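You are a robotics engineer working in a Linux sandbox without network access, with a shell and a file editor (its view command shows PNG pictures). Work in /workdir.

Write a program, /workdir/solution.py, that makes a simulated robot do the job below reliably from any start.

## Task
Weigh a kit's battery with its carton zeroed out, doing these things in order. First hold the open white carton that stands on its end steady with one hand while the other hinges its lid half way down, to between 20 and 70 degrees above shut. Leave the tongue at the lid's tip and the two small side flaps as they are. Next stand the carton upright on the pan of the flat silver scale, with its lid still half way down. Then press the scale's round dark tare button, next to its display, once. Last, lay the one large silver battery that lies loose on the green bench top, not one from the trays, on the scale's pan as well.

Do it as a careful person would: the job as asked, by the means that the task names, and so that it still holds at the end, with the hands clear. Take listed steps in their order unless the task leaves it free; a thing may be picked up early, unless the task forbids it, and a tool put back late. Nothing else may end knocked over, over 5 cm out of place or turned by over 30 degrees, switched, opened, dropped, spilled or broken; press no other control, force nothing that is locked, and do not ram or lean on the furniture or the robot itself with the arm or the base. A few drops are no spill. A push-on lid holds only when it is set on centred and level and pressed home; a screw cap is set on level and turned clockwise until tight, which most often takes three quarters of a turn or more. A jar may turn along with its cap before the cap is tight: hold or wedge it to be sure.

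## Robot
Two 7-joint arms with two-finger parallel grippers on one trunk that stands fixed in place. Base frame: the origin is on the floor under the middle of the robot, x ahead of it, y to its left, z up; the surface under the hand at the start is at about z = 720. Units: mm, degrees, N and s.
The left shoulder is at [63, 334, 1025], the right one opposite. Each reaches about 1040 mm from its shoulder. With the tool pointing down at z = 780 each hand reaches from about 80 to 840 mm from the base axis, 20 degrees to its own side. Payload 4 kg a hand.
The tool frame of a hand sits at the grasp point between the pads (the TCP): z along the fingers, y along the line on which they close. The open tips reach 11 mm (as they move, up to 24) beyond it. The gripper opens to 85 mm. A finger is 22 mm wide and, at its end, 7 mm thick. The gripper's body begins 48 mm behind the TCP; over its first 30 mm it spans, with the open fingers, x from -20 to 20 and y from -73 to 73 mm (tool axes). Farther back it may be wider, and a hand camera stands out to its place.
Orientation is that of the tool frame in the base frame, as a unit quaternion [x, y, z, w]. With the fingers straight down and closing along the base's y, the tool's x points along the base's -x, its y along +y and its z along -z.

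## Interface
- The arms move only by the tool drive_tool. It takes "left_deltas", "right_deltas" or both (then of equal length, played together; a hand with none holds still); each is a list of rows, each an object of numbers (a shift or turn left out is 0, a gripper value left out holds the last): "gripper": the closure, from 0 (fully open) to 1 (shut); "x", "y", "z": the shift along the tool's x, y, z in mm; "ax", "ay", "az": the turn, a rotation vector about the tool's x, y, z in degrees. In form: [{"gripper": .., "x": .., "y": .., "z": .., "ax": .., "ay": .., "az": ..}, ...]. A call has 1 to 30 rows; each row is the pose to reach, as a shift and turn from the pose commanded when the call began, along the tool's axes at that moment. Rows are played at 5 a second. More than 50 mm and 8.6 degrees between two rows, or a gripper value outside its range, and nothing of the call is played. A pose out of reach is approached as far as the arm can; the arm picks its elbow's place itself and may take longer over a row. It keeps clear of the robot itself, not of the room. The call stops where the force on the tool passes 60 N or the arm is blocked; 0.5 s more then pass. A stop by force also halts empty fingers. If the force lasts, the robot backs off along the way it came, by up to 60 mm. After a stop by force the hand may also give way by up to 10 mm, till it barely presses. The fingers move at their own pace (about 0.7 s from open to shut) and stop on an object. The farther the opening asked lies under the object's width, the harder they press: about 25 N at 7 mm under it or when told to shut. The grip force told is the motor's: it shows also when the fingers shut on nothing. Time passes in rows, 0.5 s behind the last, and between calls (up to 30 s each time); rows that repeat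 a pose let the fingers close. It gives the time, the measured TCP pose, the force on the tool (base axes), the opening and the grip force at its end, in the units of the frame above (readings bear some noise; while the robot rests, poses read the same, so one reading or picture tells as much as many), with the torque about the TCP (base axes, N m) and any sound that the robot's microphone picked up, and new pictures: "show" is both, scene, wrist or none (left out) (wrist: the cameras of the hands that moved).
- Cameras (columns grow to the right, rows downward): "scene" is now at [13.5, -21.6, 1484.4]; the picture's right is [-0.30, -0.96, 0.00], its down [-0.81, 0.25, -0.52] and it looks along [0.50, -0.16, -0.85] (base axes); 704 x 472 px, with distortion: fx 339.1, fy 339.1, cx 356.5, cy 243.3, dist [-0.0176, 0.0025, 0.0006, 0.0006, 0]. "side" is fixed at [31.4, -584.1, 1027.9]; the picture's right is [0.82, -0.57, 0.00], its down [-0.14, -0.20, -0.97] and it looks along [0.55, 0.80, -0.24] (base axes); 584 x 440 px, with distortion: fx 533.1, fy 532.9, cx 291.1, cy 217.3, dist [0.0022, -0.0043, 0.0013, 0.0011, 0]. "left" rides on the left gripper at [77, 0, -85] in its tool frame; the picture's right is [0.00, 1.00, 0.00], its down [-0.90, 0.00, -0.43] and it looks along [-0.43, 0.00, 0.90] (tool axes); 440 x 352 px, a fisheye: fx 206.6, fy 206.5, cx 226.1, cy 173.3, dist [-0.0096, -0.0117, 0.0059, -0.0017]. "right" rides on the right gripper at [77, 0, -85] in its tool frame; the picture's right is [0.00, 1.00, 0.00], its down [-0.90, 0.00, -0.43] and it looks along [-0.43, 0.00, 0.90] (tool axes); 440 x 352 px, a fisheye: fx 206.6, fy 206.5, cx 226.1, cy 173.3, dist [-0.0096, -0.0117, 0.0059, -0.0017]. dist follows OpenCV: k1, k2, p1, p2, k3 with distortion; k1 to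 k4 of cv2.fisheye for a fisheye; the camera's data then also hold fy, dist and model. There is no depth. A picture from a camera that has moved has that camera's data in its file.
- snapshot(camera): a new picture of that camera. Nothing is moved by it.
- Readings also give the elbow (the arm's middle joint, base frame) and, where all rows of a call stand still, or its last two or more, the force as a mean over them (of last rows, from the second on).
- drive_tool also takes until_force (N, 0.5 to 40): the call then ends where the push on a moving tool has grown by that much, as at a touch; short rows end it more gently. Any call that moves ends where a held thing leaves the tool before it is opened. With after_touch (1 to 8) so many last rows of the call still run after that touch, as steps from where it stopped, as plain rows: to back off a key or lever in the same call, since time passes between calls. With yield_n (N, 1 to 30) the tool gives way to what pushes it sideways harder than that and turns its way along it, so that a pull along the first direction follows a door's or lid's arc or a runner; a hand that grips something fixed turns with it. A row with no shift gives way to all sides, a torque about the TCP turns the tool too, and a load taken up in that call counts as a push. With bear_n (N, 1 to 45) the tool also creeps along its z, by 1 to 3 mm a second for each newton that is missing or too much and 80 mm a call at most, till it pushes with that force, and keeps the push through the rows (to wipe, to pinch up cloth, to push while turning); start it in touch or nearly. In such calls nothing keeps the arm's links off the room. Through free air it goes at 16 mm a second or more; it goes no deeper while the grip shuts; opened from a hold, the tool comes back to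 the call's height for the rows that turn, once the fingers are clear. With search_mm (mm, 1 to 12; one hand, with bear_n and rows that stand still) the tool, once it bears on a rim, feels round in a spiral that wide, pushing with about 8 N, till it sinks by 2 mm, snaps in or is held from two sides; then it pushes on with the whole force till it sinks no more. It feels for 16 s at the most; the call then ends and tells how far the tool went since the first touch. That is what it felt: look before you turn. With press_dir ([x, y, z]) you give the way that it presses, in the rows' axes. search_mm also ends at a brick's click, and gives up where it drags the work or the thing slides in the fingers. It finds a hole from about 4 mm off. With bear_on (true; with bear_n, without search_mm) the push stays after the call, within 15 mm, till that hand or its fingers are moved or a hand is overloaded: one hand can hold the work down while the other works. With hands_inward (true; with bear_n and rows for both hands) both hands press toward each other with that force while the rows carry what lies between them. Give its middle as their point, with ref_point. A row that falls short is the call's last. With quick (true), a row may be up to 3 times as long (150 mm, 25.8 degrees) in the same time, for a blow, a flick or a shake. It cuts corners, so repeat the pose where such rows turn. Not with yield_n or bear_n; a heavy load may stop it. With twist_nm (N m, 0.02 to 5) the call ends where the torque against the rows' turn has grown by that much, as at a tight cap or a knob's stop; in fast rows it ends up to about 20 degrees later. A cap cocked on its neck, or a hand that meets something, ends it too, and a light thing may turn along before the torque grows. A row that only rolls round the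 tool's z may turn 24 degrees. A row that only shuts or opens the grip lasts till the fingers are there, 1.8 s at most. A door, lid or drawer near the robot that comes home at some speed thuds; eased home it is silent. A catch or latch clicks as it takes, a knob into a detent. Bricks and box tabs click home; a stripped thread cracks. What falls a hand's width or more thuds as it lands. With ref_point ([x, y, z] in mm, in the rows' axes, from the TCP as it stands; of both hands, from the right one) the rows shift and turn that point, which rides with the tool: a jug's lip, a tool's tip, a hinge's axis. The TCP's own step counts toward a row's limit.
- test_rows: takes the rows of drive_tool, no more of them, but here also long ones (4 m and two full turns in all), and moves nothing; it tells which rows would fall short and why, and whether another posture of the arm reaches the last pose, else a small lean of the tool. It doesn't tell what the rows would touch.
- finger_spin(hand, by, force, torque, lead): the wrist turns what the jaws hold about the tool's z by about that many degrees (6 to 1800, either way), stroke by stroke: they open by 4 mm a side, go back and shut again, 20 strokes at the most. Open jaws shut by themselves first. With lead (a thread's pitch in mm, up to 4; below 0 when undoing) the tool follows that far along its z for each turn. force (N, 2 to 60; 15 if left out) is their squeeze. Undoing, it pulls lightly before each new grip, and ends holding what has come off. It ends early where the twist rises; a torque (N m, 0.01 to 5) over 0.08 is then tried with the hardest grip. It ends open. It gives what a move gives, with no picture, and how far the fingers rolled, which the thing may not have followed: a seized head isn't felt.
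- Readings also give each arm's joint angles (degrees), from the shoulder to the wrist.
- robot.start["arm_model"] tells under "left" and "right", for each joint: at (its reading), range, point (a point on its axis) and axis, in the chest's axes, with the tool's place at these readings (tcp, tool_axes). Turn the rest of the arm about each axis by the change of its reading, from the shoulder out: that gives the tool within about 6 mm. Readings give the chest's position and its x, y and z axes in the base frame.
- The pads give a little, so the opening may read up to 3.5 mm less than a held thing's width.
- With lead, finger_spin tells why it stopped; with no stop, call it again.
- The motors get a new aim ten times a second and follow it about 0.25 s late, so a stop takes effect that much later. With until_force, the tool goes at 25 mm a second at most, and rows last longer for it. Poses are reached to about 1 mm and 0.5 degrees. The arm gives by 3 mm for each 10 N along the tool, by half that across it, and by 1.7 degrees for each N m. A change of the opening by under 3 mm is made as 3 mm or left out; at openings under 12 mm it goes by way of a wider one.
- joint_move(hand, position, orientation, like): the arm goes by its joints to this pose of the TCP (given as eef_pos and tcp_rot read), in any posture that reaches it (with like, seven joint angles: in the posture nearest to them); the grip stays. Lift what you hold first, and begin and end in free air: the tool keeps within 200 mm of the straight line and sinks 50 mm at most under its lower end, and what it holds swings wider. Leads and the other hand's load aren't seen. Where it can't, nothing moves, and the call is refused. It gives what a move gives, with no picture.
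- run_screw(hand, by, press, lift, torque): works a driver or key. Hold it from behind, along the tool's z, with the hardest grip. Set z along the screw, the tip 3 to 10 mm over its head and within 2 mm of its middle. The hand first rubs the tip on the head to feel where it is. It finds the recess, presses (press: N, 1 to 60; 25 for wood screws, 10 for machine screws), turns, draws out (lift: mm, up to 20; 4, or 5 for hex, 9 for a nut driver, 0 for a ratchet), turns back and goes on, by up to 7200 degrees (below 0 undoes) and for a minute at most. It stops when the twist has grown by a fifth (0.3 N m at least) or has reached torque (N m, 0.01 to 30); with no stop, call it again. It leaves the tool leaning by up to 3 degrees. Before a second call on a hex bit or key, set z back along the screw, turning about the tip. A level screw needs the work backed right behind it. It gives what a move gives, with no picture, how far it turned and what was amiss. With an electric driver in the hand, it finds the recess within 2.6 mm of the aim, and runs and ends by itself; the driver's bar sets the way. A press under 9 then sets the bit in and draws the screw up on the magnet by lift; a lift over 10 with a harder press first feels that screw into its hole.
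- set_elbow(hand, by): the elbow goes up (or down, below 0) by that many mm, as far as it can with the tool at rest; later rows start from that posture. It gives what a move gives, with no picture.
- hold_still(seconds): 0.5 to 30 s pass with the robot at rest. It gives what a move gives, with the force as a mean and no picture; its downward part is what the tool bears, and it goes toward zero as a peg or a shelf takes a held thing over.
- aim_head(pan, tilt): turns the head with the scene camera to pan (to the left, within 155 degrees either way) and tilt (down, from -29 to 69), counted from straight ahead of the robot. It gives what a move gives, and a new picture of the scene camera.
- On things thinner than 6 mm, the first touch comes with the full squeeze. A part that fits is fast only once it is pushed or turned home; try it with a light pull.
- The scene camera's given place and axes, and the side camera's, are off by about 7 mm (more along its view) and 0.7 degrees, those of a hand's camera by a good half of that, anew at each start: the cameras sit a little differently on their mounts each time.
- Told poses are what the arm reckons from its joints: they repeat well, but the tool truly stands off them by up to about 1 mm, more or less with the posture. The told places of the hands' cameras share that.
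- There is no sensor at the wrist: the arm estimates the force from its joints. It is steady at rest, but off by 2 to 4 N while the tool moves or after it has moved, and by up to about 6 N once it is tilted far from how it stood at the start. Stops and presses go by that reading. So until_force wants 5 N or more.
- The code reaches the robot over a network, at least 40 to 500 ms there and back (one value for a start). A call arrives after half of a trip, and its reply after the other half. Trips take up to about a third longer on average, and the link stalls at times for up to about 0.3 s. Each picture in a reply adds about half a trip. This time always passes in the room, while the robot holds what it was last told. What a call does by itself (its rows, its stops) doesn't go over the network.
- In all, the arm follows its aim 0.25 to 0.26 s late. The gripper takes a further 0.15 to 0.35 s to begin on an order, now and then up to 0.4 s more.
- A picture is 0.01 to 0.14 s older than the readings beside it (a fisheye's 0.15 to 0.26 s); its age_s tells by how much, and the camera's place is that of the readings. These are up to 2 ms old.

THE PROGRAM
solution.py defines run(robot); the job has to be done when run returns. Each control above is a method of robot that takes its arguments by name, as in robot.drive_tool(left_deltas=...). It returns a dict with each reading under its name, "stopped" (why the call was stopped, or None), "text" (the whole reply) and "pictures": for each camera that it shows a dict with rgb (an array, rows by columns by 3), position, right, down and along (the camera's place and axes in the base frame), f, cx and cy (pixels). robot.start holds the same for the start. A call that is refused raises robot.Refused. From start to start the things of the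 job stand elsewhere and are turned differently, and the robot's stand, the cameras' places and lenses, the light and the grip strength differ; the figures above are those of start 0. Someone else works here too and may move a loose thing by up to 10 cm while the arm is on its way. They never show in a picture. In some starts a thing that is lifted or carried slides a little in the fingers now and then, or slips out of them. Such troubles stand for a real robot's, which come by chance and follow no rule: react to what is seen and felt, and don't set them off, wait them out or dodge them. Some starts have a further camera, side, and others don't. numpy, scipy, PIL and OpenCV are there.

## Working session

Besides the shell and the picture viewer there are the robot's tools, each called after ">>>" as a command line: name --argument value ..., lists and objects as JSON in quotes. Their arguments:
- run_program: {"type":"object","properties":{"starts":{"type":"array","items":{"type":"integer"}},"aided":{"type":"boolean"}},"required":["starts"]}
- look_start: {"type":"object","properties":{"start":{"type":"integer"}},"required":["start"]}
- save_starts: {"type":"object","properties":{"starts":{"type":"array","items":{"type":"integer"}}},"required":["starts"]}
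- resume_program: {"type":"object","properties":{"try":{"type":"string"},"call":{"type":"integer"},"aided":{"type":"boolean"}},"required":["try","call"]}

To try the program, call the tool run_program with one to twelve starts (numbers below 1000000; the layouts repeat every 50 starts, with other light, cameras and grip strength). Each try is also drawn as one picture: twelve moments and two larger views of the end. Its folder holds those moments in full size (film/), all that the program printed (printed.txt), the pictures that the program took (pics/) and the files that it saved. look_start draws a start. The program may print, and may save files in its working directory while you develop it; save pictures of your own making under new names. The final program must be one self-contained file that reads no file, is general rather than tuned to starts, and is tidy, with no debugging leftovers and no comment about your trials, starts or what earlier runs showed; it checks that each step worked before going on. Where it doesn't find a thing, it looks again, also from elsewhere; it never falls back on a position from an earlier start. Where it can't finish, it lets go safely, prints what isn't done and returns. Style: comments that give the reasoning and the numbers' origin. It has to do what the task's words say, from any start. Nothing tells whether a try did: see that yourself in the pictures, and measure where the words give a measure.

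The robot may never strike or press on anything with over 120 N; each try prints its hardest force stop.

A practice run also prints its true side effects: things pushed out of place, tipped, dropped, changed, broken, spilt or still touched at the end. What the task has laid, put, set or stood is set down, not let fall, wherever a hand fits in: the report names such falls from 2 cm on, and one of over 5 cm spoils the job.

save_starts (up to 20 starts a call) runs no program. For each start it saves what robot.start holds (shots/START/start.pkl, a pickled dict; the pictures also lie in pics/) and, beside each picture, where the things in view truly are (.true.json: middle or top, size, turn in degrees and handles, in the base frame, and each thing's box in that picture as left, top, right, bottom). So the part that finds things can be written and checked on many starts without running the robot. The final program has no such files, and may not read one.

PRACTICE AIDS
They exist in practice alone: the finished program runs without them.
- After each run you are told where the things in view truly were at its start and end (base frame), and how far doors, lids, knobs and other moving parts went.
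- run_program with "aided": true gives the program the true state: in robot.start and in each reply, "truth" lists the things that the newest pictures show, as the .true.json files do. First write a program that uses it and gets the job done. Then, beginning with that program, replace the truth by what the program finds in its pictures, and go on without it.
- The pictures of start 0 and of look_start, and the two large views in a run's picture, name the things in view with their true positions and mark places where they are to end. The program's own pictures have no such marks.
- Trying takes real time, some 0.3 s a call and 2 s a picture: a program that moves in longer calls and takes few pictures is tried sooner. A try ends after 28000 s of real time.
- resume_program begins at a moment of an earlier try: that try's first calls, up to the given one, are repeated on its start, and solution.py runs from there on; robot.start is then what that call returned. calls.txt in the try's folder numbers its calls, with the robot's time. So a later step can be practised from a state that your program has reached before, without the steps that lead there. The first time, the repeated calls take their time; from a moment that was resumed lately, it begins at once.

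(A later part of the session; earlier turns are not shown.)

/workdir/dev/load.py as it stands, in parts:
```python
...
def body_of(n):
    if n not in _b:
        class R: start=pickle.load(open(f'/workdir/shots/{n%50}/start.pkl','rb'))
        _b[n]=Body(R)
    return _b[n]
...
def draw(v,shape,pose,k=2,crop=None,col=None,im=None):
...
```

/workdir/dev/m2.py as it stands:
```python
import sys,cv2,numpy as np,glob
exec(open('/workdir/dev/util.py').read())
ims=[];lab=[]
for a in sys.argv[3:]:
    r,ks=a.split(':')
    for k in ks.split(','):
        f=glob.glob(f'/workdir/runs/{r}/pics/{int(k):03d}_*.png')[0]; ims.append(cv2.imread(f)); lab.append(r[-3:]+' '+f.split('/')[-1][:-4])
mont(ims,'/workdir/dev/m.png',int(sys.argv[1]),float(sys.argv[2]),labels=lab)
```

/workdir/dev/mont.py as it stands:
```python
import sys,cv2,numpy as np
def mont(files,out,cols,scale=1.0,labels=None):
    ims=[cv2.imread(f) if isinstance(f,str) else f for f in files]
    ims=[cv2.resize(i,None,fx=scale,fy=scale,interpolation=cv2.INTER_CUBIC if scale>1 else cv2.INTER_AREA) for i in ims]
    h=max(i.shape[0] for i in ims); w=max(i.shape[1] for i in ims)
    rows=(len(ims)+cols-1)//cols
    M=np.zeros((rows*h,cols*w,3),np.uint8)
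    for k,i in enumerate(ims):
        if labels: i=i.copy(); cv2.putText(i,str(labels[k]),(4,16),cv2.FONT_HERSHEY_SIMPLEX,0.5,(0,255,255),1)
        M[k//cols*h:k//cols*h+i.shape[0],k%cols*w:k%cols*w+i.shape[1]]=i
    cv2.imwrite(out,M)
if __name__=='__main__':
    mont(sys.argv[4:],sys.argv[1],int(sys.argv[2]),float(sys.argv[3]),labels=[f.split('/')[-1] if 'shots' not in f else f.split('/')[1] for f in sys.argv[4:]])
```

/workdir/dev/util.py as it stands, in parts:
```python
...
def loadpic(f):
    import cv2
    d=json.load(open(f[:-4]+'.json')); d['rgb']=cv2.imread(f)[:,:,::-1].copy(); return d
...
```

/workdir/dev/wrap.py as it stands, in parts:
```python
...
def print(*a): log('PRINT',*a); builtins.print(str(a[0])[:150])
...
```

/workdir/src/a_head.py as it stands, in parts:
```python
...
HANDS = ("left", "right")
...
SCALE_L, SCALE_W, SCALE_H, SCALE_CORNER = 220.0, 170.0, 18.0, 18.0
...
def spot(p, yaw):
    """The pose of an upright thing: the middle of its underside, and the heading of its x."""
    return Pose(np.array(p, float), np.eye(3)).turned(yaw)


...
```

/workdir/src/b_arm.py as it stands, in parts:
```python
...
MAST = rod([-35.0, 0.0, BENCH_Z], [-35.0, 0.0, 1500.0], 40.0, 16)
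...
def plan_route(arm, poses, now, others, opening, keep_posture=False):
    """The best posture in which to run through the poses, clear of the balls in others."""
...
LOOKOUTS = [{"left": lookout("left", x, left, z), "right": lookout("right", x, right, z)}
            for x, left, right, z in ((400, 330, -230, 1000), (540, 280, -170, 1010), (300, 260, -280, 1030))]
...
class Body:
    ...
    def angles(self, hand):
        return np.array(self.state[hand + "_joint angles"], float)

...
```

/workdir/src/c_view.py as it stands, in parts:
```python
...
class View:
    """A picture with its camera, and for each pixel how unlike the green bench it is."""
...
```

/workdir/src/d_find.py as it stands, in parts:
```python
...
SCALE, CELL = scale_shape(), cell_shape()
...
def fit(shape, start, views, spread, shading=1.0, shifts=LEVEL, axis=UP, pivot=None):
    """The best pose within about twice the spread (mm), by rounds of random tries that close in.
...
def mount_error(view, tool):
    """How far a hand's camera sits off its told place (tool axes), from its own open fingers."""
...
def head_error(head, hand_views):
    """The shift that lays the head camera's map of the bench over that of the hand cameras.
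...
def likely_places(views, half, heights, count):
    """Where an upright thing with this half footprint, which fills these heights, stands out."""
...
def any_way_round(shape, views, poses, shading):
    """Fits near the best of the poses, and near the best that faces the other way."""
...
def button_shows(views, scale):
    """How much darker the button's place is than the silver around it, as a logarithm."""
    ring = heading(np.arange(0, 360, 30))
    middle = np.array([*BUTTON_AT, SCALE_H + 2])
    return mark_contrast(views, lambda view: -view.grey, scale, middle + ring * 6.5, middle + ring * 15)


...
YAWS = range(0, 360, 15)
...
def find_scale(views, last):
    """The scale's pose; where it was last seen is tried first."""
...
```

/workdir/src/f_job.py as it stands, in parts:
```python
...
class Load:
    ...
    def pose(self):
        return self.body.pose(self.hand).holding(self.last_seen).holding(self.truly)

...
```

```bash
cd /workdir; cat src/d_find.py; cat dev/util.py dev/load.py dev/brief.py; ls runs | sed 's/_start.*//' | sort | uniq -c | tr '\n' ' '; nproc; free -g
```

```text
# --------------------------------------------------------------------------- outlines

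class Probes(NamedTuple):
    """Pairs of points on either side of a shape's visible edges, in the shape's frame."""
    inner: np.ndarray
    outer: np.ndarray
    outline: np.ndarray      # whether the outer point is off the shape
    weight: np.ndarray       # the length of edge that the pair stands for, in pixels


class Shape:
    """A thing as flat convex faces (label, corners); an edge shows where the label changes."""

    def __init__(self, faces, spacing):
        self.faces = [(label, np.array(corners, float)) for label, corners in faces]
        pieces = []
        for _, corners in self.faces:
            for a, b in zip(corners, np.roll(corners, -1, axis=0)):
                count = math.ceil(np.linalg.norm(b - a) / spacing)
                pieces += [(a + (b - a) * (i + 0.5) / count, (b - a) / count) for i in range(count)]
        pieces = np.array(pieces)
        single = np.unique(pieces[:, 0].round(1), axis=0, return_index=True)[1]
        self.middles, self.runs = pieces[single, 0], pieces[single, 1]

    def labels(self, eye, points):
        """The label of the nearest face on the ray from the eye to each point, or -1."""
        rays = points - eye
        nearest, found = np.full(len(points), np.inf), np.full(len(points), -1)
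        for label, corners in self.faces:
            sides = np.roll(corners, -1, axis=0) - corners
            normal = np.cross(sides[0], sides[1])
            depth = (corners[0] - eye) @ normal / (rays @ normal + 1e-9)
            inward = np.cross(normal, sides)
            hit = np.all((eye + rays * depth[:, None]) @ inward.T > np.sum(corners * inward, axis=1), axis=1)
            hit &= (depth > 0) & (depth < nearest)
            nearest[hit], found[hit] = depth[hit], label
        return found

    def probes(self, view, pose, offset):
        """Probes that stand this many mm off each edge that the view should show."""
        eye = pose.local(view.place)
        rays = self.middles - eye
        pixel = np.linalg.norm(rays, axis=1) / view.focal[0]
        # An edge is blurred over 3 to 4 pixels, so nearer probes would tell nothing more.
        step = unit(np.cross(rays, self.runs)) * np.maximum(offset, 1.8 * pixel)[:, None]
        first, second = self.labels(eye, self.middles + step), self.labels(eye, self.middles - step)
        step[first < second] *= -1
        keep = (first != second) & view.sees(pose.world(self.middles))
        middles, step = self.middles[keep], step[keep]
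        # Edges that fall on one another in the picture, as those of a face seen edge on
        # do, share their weight: else such a pose would count one edge several times.
        pixels = view.project(pose.world(middles))
        runs = view.project(pose.world(middles + self.runs[keep])) - pixels
        lengths, along = np.linalg.norm(runs, axis=1) + 0.01, unit(runs)
        beside = along[:, ::-1] * (1, -1)
        apart, ahead = (np.abs(axis @ pixels.T - np.sum(axis * pixels, axis=1)[:, None])
                        for axis in (beside, along))
        overlap = np.clip((lengths[:, None] + lengths) / 2 - ahead, 0, lengths) * (apart < 3)
        return Probes(middles + step, middles - step, np.minimum(first, second)[keep] < 0,
                      lengths ** 2 / overlap.sum(axis=1))


def rectangle(middle, half, z):
    return [(middle[0] + i * half[0], middle[1] + j * half[1], z)
            for i, j in ((-1, -1), (1, -1), (1, 1), (-1, 1))]


def block(outline, height, top, walls):
    """The faces of an outline raised by a height, with these labels for its top and walls."""
    low = np.array(outline, float)
    high = low + UP * height
    return [(top, high)] + [(walls[i % len(walls)], [low[i - 1], low[i], high[i], high[i - 1]])
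                            for i in range(len(low))]


def carton_shape(lid):
    """Body, lid with tongue, and side flaps; x runs along the hinge, which lies on the side of +y."""
    x, y = CARTON_W / 2, CARTON_D / 2
    faces = block(rectangle((0, 0), (x, y), 0), CARTON_H, 0, (1, 2))
    for half, start, end in ((x, 0.0, LID_LENGTH), (x - 2, LID_LENGTH, LID_LENGTH + TONGUE_LENGTH)):
        faces.append((3, [(side * half, y - out * cos(lid), CARTON_H + out * sin(lid))
                          for side, out in ((-1, start), (1, start), (1, end), (-1, end))]))
    flap = ((6 - y, 0), (y - 2, 0), (y - 2, FLAP_LENGTH), (6 - y, FLAP_LENGTH))
    for side in (-1, 1):
        faces.append((4, [(side * (x + out * sin(FLAP_LEAN)), edge, CARTON_H + out * cos(FLAP_LEAN))
                          for edge, out in flap]))
    return Shape(faces, 3.0)


def scale_shape():
    inner = rectangle((0, 0), (SCALE_L / 2 - SCALE_CORNER, SCALE_W / 2 - SCALE_CORNER), 0)
    outline = [corner + SCALE_CORNER * heading(180 + 90 * i + angle)
               for i, corner in enumerate(inner) for angle in (0, 30, 60, 90)]
    button = [(*BUTTON_AT, SCALE_H + 2) + BUTTON_RADIUS * heading(angle) for angle in range(0, 360, 30)]
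    # The lower half of its walls mirrors the bench and does not show.
    return Shape(block(np.array(outline) + UP * SCALE_H / 2, SCALE_H / 2, 0, (0,))
                 + [(1, button), (2, rectangle(DISPLAY_AT, DISPLAY_HALF, SCALE_H + 0.2))], 6.0)


def cell_shape():
    """Body, tape, wire and plug; x points to the plug."""
    tape = rectangle((CELL_L / 2 - CELL_TAPE / 2, 0), (CELL_TAPE / 2, CELL_W / 2), CELL_H + 0.1)
    wire = rectangle((CELL_L / 2 + CELL_LEAD / 2 - 4, 0), (CELL_LEAD / 2 - 4, 2), CELL_H / 2)
    plug = rectangle((CELL_L / 2 + CELL_LEAD - 4, 0), (4, 3.5), CELL_H / 2)
    return Shape(block(rectangle((0, 0), (CELL_L / 2, CELL_W / 2), 0), CELL_H, 0, (0,))
                 + [(1, tape), (2, wire), (3, plug)], 3.0)


SCALE, CELL = scale_shape(), cell_shape()


def agreement(views, probes, places, turns, shading=1.0):
    """How well each of a stack of poses puts the probes astride the pictures' edges, -1 to 1.

    An edge counts where bench lies outside it or, by the share given as shading, where the
    brightness steps; bench inside the shape speaks against the pose.
    """
    total, weights = 0.0, 20.0       # a few pixels of matching edge prove nothing
    for view, probe in zip(views, probes):
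        pairs = np.stack([probe.inner, probe.outer])
        points = pairs @ np.swapaxes(turns, 1, 2)[:, None] + places[:, None, None]
        (thing, beyond), (grey, other_grey) = (np.swapaxes(view.sample(image, points, 1.0), 0, 1)
                                               for image in (view.thing, view.grey))
        # A step of 15 percent, five times the grain, counts half.
        step = np.abs(grey - other_grey)
        edge = np.maximum(probe.outline * (thing - beyond), shading * step / (step + 0.15))
        # Edges within the shape depend on the light, so they have less say.
        weight = probe.weight * np.where(probe.outline, 1.0, 0.4 * shading)
        total, weights = total + (thing * edge - 0.5 * (1 - thing)) @ weight, weights + weight.sum()
    return total / weights + np.zeros(len(places))


class Fit(NamedTuple):
    pose: Pose
    score: float


LEVEL = np.eye(3)[:2]


def fit(shape, start, views, spread, shading=1.0, shifts=LEVEL, axis=UP, pivot=None):
    """The best pose within about twice the spread (mm), by rounds of random tries that close in.

    The thing may shift along the rows of shifts and turn about the axis through the pivot.
    """
    dice = np.random.default_rng(0)
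    radius = np.linalg.norm(shape.middles - shape.middles.mean(axis=0), axis=1).mean()
    pivot = start.p if pivot is None else pivot
    tries = np.vstack([np.zeros(len(shifts) + 1), dice.normal(0, spread, (400, len(shifts) + 1))])
    pose = start
    while True:
        probes = [shape.probes(view, pose, min(6.0, 0.6 * spread)) for view in views]
        turns = Rotation.from_rotvec(np.outer(tries[:, -1] / radius, axis)).as_matrix()
        places = pivot + turns @ (start.p - pivot) + tries[:, :-1] @ shifts
        scores = agreement(views, probes, places, turns @ start.R, shading)
        order = np.argsort(-scores)
        pose = Pose(places[order[0]], turns[order[0]] @ start.R)
        if spread < 0.4:
            return Fit(pose, float(scores[order[0]]))
        # Steps along the differences of good tries follow a ridge that plain noise would miss.
        spread *= 0.7
        good = tries[order[:20]]
        a, b, c = good[dice.integers(0, len(good), (3, 160))]
        tries = np.vstack([good, a + 0.7 * (b - c) + dice.normal(0, 0.4 * spread, a.shape)])


def match(shape, pose, views):
    """The fit at a pose with its height left free: close by, a camera's last 2 mm of error show."""
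    return fit(shape, pose, views, 1.5, shifts=np.eye(3))


def mount_error(view, tool):
    """How far a hand's camera sits off its told place (tool axes), from its own open fingers."""
    # Each pad shows its light narrow side and its dark gripping face; it is 36 long.
    faces = []
    for side in (-1, 1):
        inner, outer = side * FULL_OPENING / 2, side * (FULL_OPENING / 2 + 6.5)
        faces += [(0, [(11, inner, 8), (11, outer, 8), (11, outer, -28), (11, inner, -28)]),
                  (1, [(11, inner, 8), (-11, inner, 8), (-11, inner, -28), (11, inner, -28)])]
    pads = fit(Shape(faces, 1.5), tool, [view], 5.0, shifts=np.eye(3), axis=np.zeros(3))
    return -tool.local(pads.pose.p) if pads.score > 0.55 else np.zeros(3)


# The part of the bench top that the hands reach, as a map.
MAP_STEP = 4.0
MAP = np.moveaxis(np.mgrid[100:930:MAP_STEP, -480:560:MAP_STEP, BENCH_Z:BENCH_Z + 1], 0, -1)[:, :, 0]


def head_error(head, hand_views):
    """The shift that lays the head camera's map of the bench over that of the hand cameras.

    Its 0.7 degrees of error come to 10 to 25 mm on the bench, which is a carton's depth.
    """
    def edges(view):
        thing = view.sample(view.thing, MAP + UP * 10, 1.0)
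        return (thing - cv2.GaussianBlur(thing, (0, 0), 4)) * view.sees(MAP)

    reach = 10       # steps of the map, so 40 mm; the peak is then read to a fifth of a step
    middle = edges(head)[reach:-reach, reach:-reach]
    likeness = cv2.matchTemplate(sum(map(edges, hand_views)), middle, cv2.TM_CCORR)
    likeness = cv2.resize(likeness, None, fx=5, fy=5, interpolation=cv2.INTER_CUBIC)
    peak = np.array(np.unravel_index(np.argmax(likeness), likeness.shape))
    return np.array([*((peak - 2) / 5 - reach), 0]) * MAP_STEP


def likely_places(views, half, heights, count):
    """Where an upright thing with this half footprint, which fills these heights, stands out."""
    rim = 12.0
    # The mean over the pictures, the near ones first; what none of them sees counts as covered.
    filled, weights = 1e-3, 1e-3
    for view in views:
        for z in heights:
            points = MAP + UP * z
            weight = view.sees(points) * view.focal[0] ** 2 / np.sum((points - view.place) ** 2, axis=-1)
            filled, weights = filled + weight * view.sample(view.thing, points), weights + weight
    solid = filled / weights
    reach = math.ceil((np.hypot(*half) + 2 * rim) / MAP_STEP)
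    u, v = MAP_STEP * np.mgrid[-reach:reach + 1, -reach:reach + 1]
    contrast = np.zeros(solid.shape)
    for yaw in range(0, 180, 15):
        beyond = np.maximum(np.abs(u * cos(yaw) + v * sin(yaw)) - half[0],
                            np.abs(v * cos(yaw) - u * sin(yaw)) - half[1])
        core, ring = beyond < 0, np.abs(beyond - rim) < rim / 2
        contrast = np.maximum(contrast, cv2.filter2D(solid, -1, core / core.sum() - ring / ring.sum()))
    peaks = np.argwhere((contrast == ndimage.maximum_filter(contrast, 11)) & (contrast > 0.15))
    peaks = sorted(map(tuple, peaks), key=lambda peak: -contrast[peak])[:count]
    return [MAP[peak] for peak in peaks]


def off_scale(scale, points):
    """How far points are outside the scale's rim, seen from above; below 0 they are over it."""
    return (np.abs(scale.local(points)[..., :2]) - (SCALE_L / 2, SCALE_W / 2)).max(axis=-1)


def inside_pan(scale, points):
    """How far the outermost of the points is inside the pan's edge."""
    return (PAN_HALF - np.abs(scale.local(points)[..., :2] - PAN_MIDDLE)).min(axis=(-1, -2))


def resting(scale, pose):
    """The pose upright on what is under it, which is the bench or the scale."""
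    on_scale = scale is not None and off_scale(scale, pose.p) < 0
    return spot([*pose.p[:2], PAN_Z if on_scale else BENCH_Z], pose.yaw)


def any_way_round(shape, views, poses, shading):
    """Fits near the best of the poses, and near the best that faces the other way."""
    # A first guess lies up to 25 mm off; the fit that follows makes up the last 5.
    shifts = np.array([(x, y, 0) for x in range(-20, 21, 4) for y in range(-20, 21, 4)])
    rough = []
    for pose in poses:
        probes = [shape.probes(view, pose, 5.0) for view in views]
        scores = agreement(views, probes, pose.p + shifts, np.tile(pose.R, (len(shifts), 1, 1)), shading)
        rough.append(Fit(pose.shifted(shifts[np.argmax(scores)]), scores.max()))
    first = max(rough, key=lambda found: found.score)
    second = max((found for found in rough if abs(wrap(found.pose.yaw - first.pose.yaw)) > 120),
                 key=lambda found: found.score)
    return [fit(shape, found.pose, views, 3.0, shading) for found in (first, second)]


def mark_contrast(views, channel, pose, mark, around, summary=np.mean):
    """By how much a channel is higher on a thing's mark than around it, where that shows best."""
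    mark, around = pose.world(mark), pose.world(around)
    contrasts = [summary(view.sample(channel(view), mark)) - np.median(view.sample(channel(view), around))
                 for view in views if view.sees(mark).all()]
    return max(contrasts, default=0.0)


def button_shows(views, scale):
    """How much darker the button's place is than the silver around it, as a logarithm."""
    ring = heading(np.arange(0, 360, 30))
    middle = np.array([*BUTTON_AT, SCALE_H + 2])
    return mark_contrast(views, lambda view: -view.grey, scale, middle + ring * 6.5, middle + ring * 15)


def tape_shows(views, cell, summary):
    """How much yellower the tape's place is than the battery's body, as a logarithm."""
    def across(x):
        return [(x, y, CELL_H) for y in (-9, -5, 5, 9)]

    # If that end is raised on something, the tape shows up to its own width off.
    return max(mark_contrast(views, lambda view: view.yellow, cell, across(CELL_L / 2 - CELL_TAPE / 2 + off),
                             across(-20) + across(0) + across(15), summary) for off in (-3, 0, 3, 6))


YAWS = range(0, 360, 15)
# Seen from afar, the right thing matches 0.4 to 0.8 of its outline, and what merely looks
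# like it up to 0.25, or 0.5 if it is the same shape but lacks the mark. Close by the right
# one matches 0.6 and more on the bench, and 0.45 on the pan, where no green sets it off.
FAR_MATCH, SURE_MATCH, NEAR_MATCH, PAN_MATCH = 0.28, 0.45, 0.45, 0.3


def best_of(groups):
    """The best pose from groups of fits, or None; ends with the first group that leaves no doubt."""
    best = Fit(None, FAR_MATCH)
    for fits in groups:
        best = max([best, *fits], key=lambda found: found.score)
        if best.score > SURE_MATCH:
            break
    return best.pose


def find_scale(views, last):
    """The scale's pose; where it was last seen is tried first."""
    def groups():
        if last is not None:
            yield [found for found in [fit(SCALE, last, views, 5.0)] if found.score > SURE_MATCH]
        for place in likely_places(views, (SCALE_L / 2, SCALE_W / 2), [SCALE_H], 3):
            fits = any_way_round(SCALE, views, [spot(place, yaw) for yaw in YAWS], 0.0)
            # Its two ends have one outline: the dark button tells them apart.
            found = max((fit(SCALE, found.pose, views, 2.0) for found in fits),
                        key=lambda found: button_shows(views, found.pose))
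            yield [found] if button_shows(views, found.pose) > 0.15 else []

    return best_of(groups())


def find_carton(views, scale, last, lid):
    """The standing carton's pose; the lid tells its back from its front."""
    shape = carton_shape(lid)

    def groups():
        # Against the pan there is no green to tell it by, so there its shading has to do.
        if last is not None and last.p[2] > BENCH_Z + 9:
            yield [found for found in [fit(shape, last, views, 4.0)] if found.score > SURE_MATCH]
        for place in likely_places(views, (CARTON_W / 2, CARTON_D / 2), [15, 40, 65, 90], 6):
            yield any_way_round(shape, views, [resting(scale, spot(place, yaw)) for yaw in YAWS], 0.0)

    return best_of(groups())


def tape_places(views, scale):
    """The two yellowest small spots on the scale or beside it."""
    points = MAP + UP * np.where(off_scale(scale, MAP) < 0, SCALE_H + CELL_H, CELL_H)[..., None]
    spots = np.zeros(MAP.shape[:2])
    for view in views:
        yellow = view.sample(view.yellow, points)
        spots += (yellow - ndimage.grey_opening(yellow, 5)) * view.sees(points)
    spots *= off_scale(scale, MAP) < CELL_L
    peaks = np.argwhere(spots == ndimage.maximum_filter(spots, 11))
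    return [MAP[peak] for peak in sorted(map(tuple, peaks), key=lambda peak: -spots[peak])[:2]]


def find_cell(views, scale, last):
    """The loose battery; those in the trays have its tape, but no bench around them."""
    def taped(fits, summary=np.mean):
        return [found for found in fits if tape_shows(views, found.pose, summary) > 0.25]

    def groups():
        if last is not None and last.p[2] > BENCH_Z + 9:
            yield taped([fit(CELL, last, views, 3.0)])
        for place in likely_places(views, (CELL_L / 2, CELL_W / 2), [CELL_H], 10):
            yield taped(any_way_round(CELL, views, [resting(scale, spot(place, yaw)) for yaw in YAWS], 0.0))
        # On the scale only shading sets it off, and the scale's own edges may pass for its
        # sides. So there the tape has to show from one side to the other.
        for place in tape_places(views, scale):
            poses = [resting(scale, spot(place - heading(yaw) * (CELL_L - CELL_TAPE) / 2, yaw))
                     for yaw in YAWS]
            yield taped(any_way_round(CELL, views, poses, 1.0), np.min)

    return best_of(groups())


def lid_angle(view, carton, expected):
    """The lid's angle above shut that fits the picture best."""
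    # The carton's place may be off by up to 3 mm, which would pass for many degrees.
    places = carton.p + np.mgrid[-3:4, -3:4, -3:4].reshape(3, -1).T
    turns = np.tile(carton.R, (len(places), 1, 1))

    def score(lid):
        probes = carton_shape(lid).probes(view, carton, 0.0)
        # Summed, not averaged: a lid that explains more pixels of edge is the likelier one.
        explained = (agreement([view], [probes], places, turns).max() - NEAR_MATCH) * probes.weight.sum()
        # White on white, two angles may fit nearly alike. What is expected decides only
        # then: it is worth 20 pixels at most, of the 200 or so that the right angle explains.
        return explained - min(20.0, 0.6 * abs(lid - expected))

    rough = max(range(0, 136, 3), key=score)
    return float(max((rough - 1, rough, rough + 1), key=score))


import json,glob,os,pickle,sys
sys.path.insert(0,'/workdir/dev')
from mont import mont
def loadpic(f):
    import cv2
    d=json.load(open(f[:-4]+'.json')); d['rgb']=cv2.imread(f)[:,:,::-1].copy(); return d
def tri(vs,pxs):
    import numpy as np
    A=np.zeros((3,3));b=np.zeros(3)
    for v,p in zip(vs,pxs):
        d=v.rays([p])[0];M=np.eye(3)-np.outer(d,d);A+=M;b+=M@v.pos
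    return np.linalg.solve(A,b)
def shots(run):
    import cv2
    S=pickle.load(open(run+'/shots.pkl','rb'))
    for s in S: s['pic']['rgb']=cv2.imdecode(s['pic']['rgb'],1)
    return S
import time
for f in ('a_head','b_arm','c_view','d_find','e_plan'):
    import os
    if os.path.exists(f'/workdir/src/{f}.py'): exec(open(f'/workdir/src/{f}.py').read())
exec(open('/workdir/dev/util.py').read())
np.set_printoptions(precision=1,suppress=True,linewidth=200)
def t_carton(T):
    t=T['bar-marked carton']; return spot([*t['centre'][:2],t['foot_top_z'][0]],t['yaw'])
def t_scale(T):
    t=T['packing scale pan']; yaw=t['yaw']+90; return spot(np.array(t['top'])-heading(yaw)*18-UP*18,yaw)
def t_cell(T):
    t=T['large battery']; return spot([*(np.array(t['centre'])-heading(t['yaw'])*16)[:2],t['foot_top_z'][0]],t['yaw'])
def t_lid(T): return T['bar-marked carton lid']['now']
def err(a,b): return np.r_[a.p-b.p,wrap(a.yaw-b.yaw)]
_b={}
def body_of(n):
    if n not in _b:
        class R: start=pickle.load(open(f'/workdir/shots/{n%50}/start.pkl','rb'))
        _b[n]=Body(R)
    return _b[n]
def view_of(s,n):
    b=body_of(n); st=s['state']
    if 'left_eef_pos' not in st: return View(s['pic'],np.zeros((0,4)))
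    b.state=st; p=dict(s['pic'])
    if s['cam'] in HANDS:
        h=s['cam']
        if (n,h) not in _m:
            b.state=b.robot.start; _m[n,h]=mount_error(View(b.state['pictures'][h],np.zeros((0,4))),b.pose(h)); b.state=st
        p['position']=np.array(p['position'])+b.pose(h).R@_m[n,h]
    return View(p,np.vstack([b.balls(h) for h in HANDS]))
_m={}
def draw(v,shape,pose,k=2,crop=None,col=None,im=None):
    if im is None: im=cv2.resize(v.rgb.astype(np.uint8)[:,:,::-1],None,fx=k,fy=k,interpolation=cv2.INTER_CUBIC)
    pr=shape.probes(v,pose,0.4)
    px=(v.project(pose.world((pr.inner+pr.outer)/2))+.5)*k-.5
    for p,o in zip(px,pr.outline): cv2.circle(im,(int(round(p[0])),int(round(p[1]))),1,col or ((0,0,255) if o else (255,128,0)),-1)
    if crop:
        c=(px.min(0)+px.max(0))/2 if len(px) else np.array(im.shape[1::-1])/2
        im=cv2.getRectSubPix(im,(crop,crop),(float(round(c[0])),float(round(c[1]))))
    return im
def hmap(taken):
    H=(taken*np.arange(1,13)).max(2)
    return cv2.applyColorMap((H[::-1,::-1]*21).astype(np.uint8),cv2.COLORMAP_JET)
def survey_of(r,tag='survey'):
    n=int(r.split('start')[1]); S=[s for s in shots(r) if s['tag']==tag][:3]; V=[view_of(s,n) for s in S]
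    if not V: return n,None,None,None
    e=head_error(V[0],V[1:]); V[0].place=V[0].place+e
    return n,V,S[-1]['truth'],e
import sys,glob,re
for d in sorted(glob.glob('/workdir/runs/%s_start*'%sys.argv[1]),key=lambda d:int(d.split('start')[1])):
    try: L=open(d+'/log.txt').read().split('\n')
    except: print(d,'no log'); continue
    print(d.split('/')[-1], L[-2][:170])
    for l in L:
        if re.search(r'PRINT (Trouble|Not)|REFUSED|SHORT| slid |> (regrip|draw|sweep)|None [CBS]\(',l): print('    ',l[:150])
      1 003       1 004       1 005       1 006       6 007      12 008       4 009       8 010       9 011       6 012       4 013      10 014      12 015       8 016       6 017       4 018      12 019       1 020      10 021      10 022      10 023 2
               total        used        free      shared  buff/cache   available
Mem:               3           0           3           0           0           3
Swap:              0           0           0
```

```bash
cd /workdir; python dev/m2.py 2 1.3 023_start40:10,12,13,120; cat runs/023_start40/pics/010_left.json
```

```text
{"position": [323.6, 361.6, 1078.5], "right": [-0.0036, 0.9275, -0.3738], "down": [0.903, 0.1636, 0.3973], "along": [0.4297, -0.336, -0.8382], "f": 206.6, "cx": 226.1, "cy": 173.3, "fy": 206.5, "dist": [-0.0096, -0.0117, 0.0059, -0.0017], "model": "fisheye", "age_s": 0.217}
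```

View /workdir/dev/m.png

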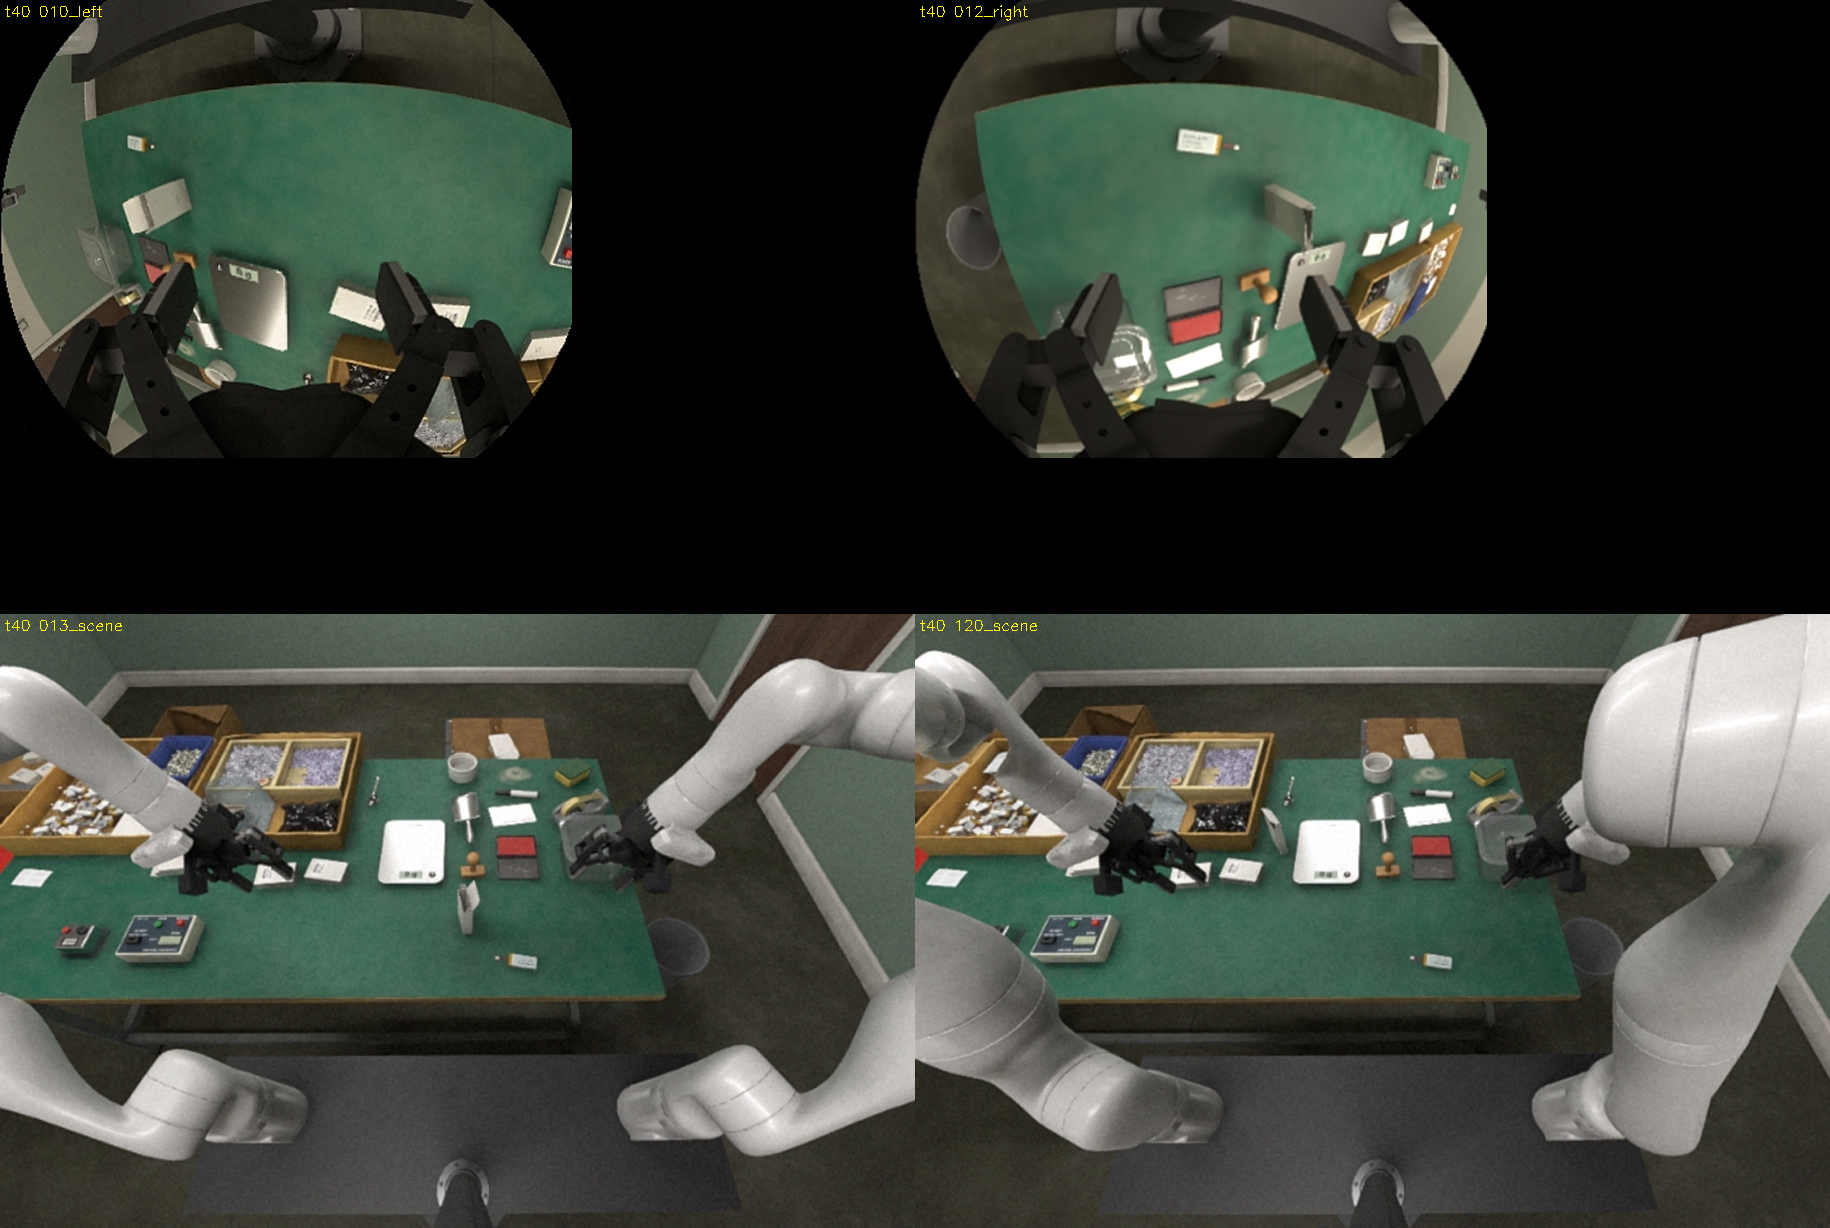

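```bash
cd /workdir; ls shots | tr '\n' ' '; cat > dev/t10.py <<'EOF'
exec(open('/workdir/dev/load.py').read())
b=body_of(40)
P='/workdir/runs/023_start40/pics/'
balls=[]
for h in HANDS:
    po=LOOKOUTS[0][h]; ang=plan_route(b.arms[h],[po],b.angles(h),MAST,85).trail[0]; balls.append(b.arms[h].balls(ang,po,85))
balls=np.vstack(balls)
V=[]
for h,f,g in (('left','010_left','002_left'),('right','012_right','004_right')):
    m=mount_error(View(loadpic(P+g+'.png'),np.zeros((0,4))),b.pose(h)); print(h,m)
    v=View(loadpic(P+f+'.png'),balls); v.place+=LOOKOUTS[0][h].R@m; V.append(v)
V.append(View(loadpic(P+'013_scene.png'),balls))
e=head_error(V[2],V[:2]); print('head',e); V[2].place+=e
for place in likely_places(V,(SCALE_L/2,SCALE_W/2),[SCALE_H],3):
    fits=any_way_round(SCALE,V,[spot(place,yaw) for yaw in YAWS],0.0)
    for f in fits:
        g=fit(SCALE,f.pose,V,2.0); print(place,f.pose.p,round(f.pose.yaw),round(f.score,2),'->',g.pose.p,round(g.pose.yaw),round(g.score,2),'btn %.2f'%button_shows(V,g.pose))
s=find_scale(V,None); print(s.p,s.yaw)
T=spot([700,130,720],0); g=fit(SCALE,T,V,2.0); print('true',g.pose.p,g.score,button_shows(V,g.pose))
ims=[draw(v,SCALE,s,2) for v in V]; mont(ims,'/workdir/dev/m.png',2,0.8)
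EOF
python dev/t10.py
```

```text
0 1 10 11 12 13 14 15 16 17 18 19 2 20 21 22 23 24 25 26 27 28 29 3 4 5 6 7 8 9 Traceback (most recent call last):
  File "/workdir/dev/t10.py", line 2, in <module>
    b=body_of(40)
  File "<string>", line 18, in body_of
  File "<string>", line 18, in R
FileNotFoundError: [Errno 2] No such file or directory: '/workdir/shots/40/start.pkl'
```

>>> save_starts --starts '[30,31,32,33,34,35,36,37,38,39,40,41,42,43,44,45,46,47,48,49]'

```text
shots/30: start.pkl, pics/000_scene.true.json, pics/000_right.true.json, pics/000_left.true.json, pics/000_side.true.json
shots/31: start.pkl, pics/000_scene.true.json, pics/000_right.true.json, pics/000_left.true.json, pics/000_side.true.json
shots/32: start.pkl, pics/000_scene.true.json, pics/000_right.true.json, pics/000_left.true.json, pics/000_side.true.json
shots/33: start.pkl, pics/000_scene.true.json, pics/000_right.true.json, pics/000_left.true.json, pics/000_side.true.json
shots/34: start.pkl, pics/000_scene.true.json, pics/000_right.true.json, pics/000_left.true.json, pics/000_side.true.json
shots/35: start.pkl, pics/000_scene.true.json, pics/000_right.true.json, pics/000_left.true.json, pics/000_side.true.json
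shots/36: start.pkl, pics/000_scene.true.json, pics/000_right.true.json, pics/000_left.true.json, pics/000_side.true.json
shots/37: start.pkl, pics/000_scene.true.json, pics/000_right.true.json, pics/000_left.true.json, pics/000_side.true.json
shots/38: start.pkl, pics/000_scene.true.json, pics/000_right.true.json, pics/000_left.true.json, pics/000_side.true.json
shots/39: start.pkl, pics/000_scene.true.json, pics/000_right.true.json, pics/000_left.true.json, pics/000_side.true.json
shots/40: start.pkl, pics/000_scene.true.json, pics/000_right.true.json, pics/000_left.true.json, pics/000_side.true.json
shots/41: start.pkl, pics/000_scene.true.json, pics/000_right.true.json, pics/000_left.true.json, pics/000_side.true.json
shots/42: start.pkl, pics/000_scene.true.json, pics/000_right.true.json, pics/000_left.true.json, pics/000_side.true.json
shots/43: start.pkl, pics/000_scene.true.json, pics/000_right.true.json, pics/000_left.true.json, pics/000_side.true.json
shots/44: start.pkl, pics/000_scene.true.json, pics/000_right.true.json, pics/000_left.true.json, pics/000_side.true.json
shots/45: start.pkl, pics/000_scene.true.json, pics/000_right.true.json, pics/000_left.true.json, pics/000_side.true.json
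shots/46: start.pkl, pics/000_scene.true.json, pics/000_right.true.json, pics/000_left.true.json, pics/000_side.true.json
shots/47: start.pkl, pics/000_scene.true.json, pics/000_right.true.json, pics/000_left.true.json, pics/000_side.true.json
shots/48: start.pkl, pics/000_scene.true.json, pics/000_right.true.json, pics/000_left.true.json, pics/000_side.true.json
shots/49: start.pkl, pics/000_scene.true.json, pics/000_right.true.json, pics/000_left.true.json, pics/000_side.true.json
```

```bash
cd /workdir; python dev/t10.py
```

```text
left [-4.3  3.6 -1.3]
right [-0.6 -1.8  2.3]
head [  5.6 -12.    0. ]
[700. 128. 720.] [705.8 124.9 720. ] 0 0.55 -> [706. 126. 720.] 0 0.77 btn 0.15
[700. 128. 720.] [705.9 125.  720. ] -180 0.53 -> [706.9 126.1 720. ] 180 0.76 btn -0.04
[ 664. -108.  720.] [687.7 -99.9 720. ] -93 0.15 -> [ 696.8 -100.   720. ] -94 0.25 btn 0.09
[ 664. -108.  720.] [ 687.6 -100.1  720. ] 87 0.13 -> [696.7 -99.8 720. ] 86 0.27 btn 0.11
[776. 404. 720.] [787.2 410.5 720. ] -88 0.29 -> [789.  411.2 720. ] -89 0.57 btn 0.01
[776. 404. 720.] [787.3 410.5 720. ] 92 0.28 -> [789.  411.4 720. ] 91 0.56 btn 0.20
[706. 126. 720.] 0.13439563310037866
true [706.2 125.8 720. ] 0.7738930346275789 0.14822531
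```

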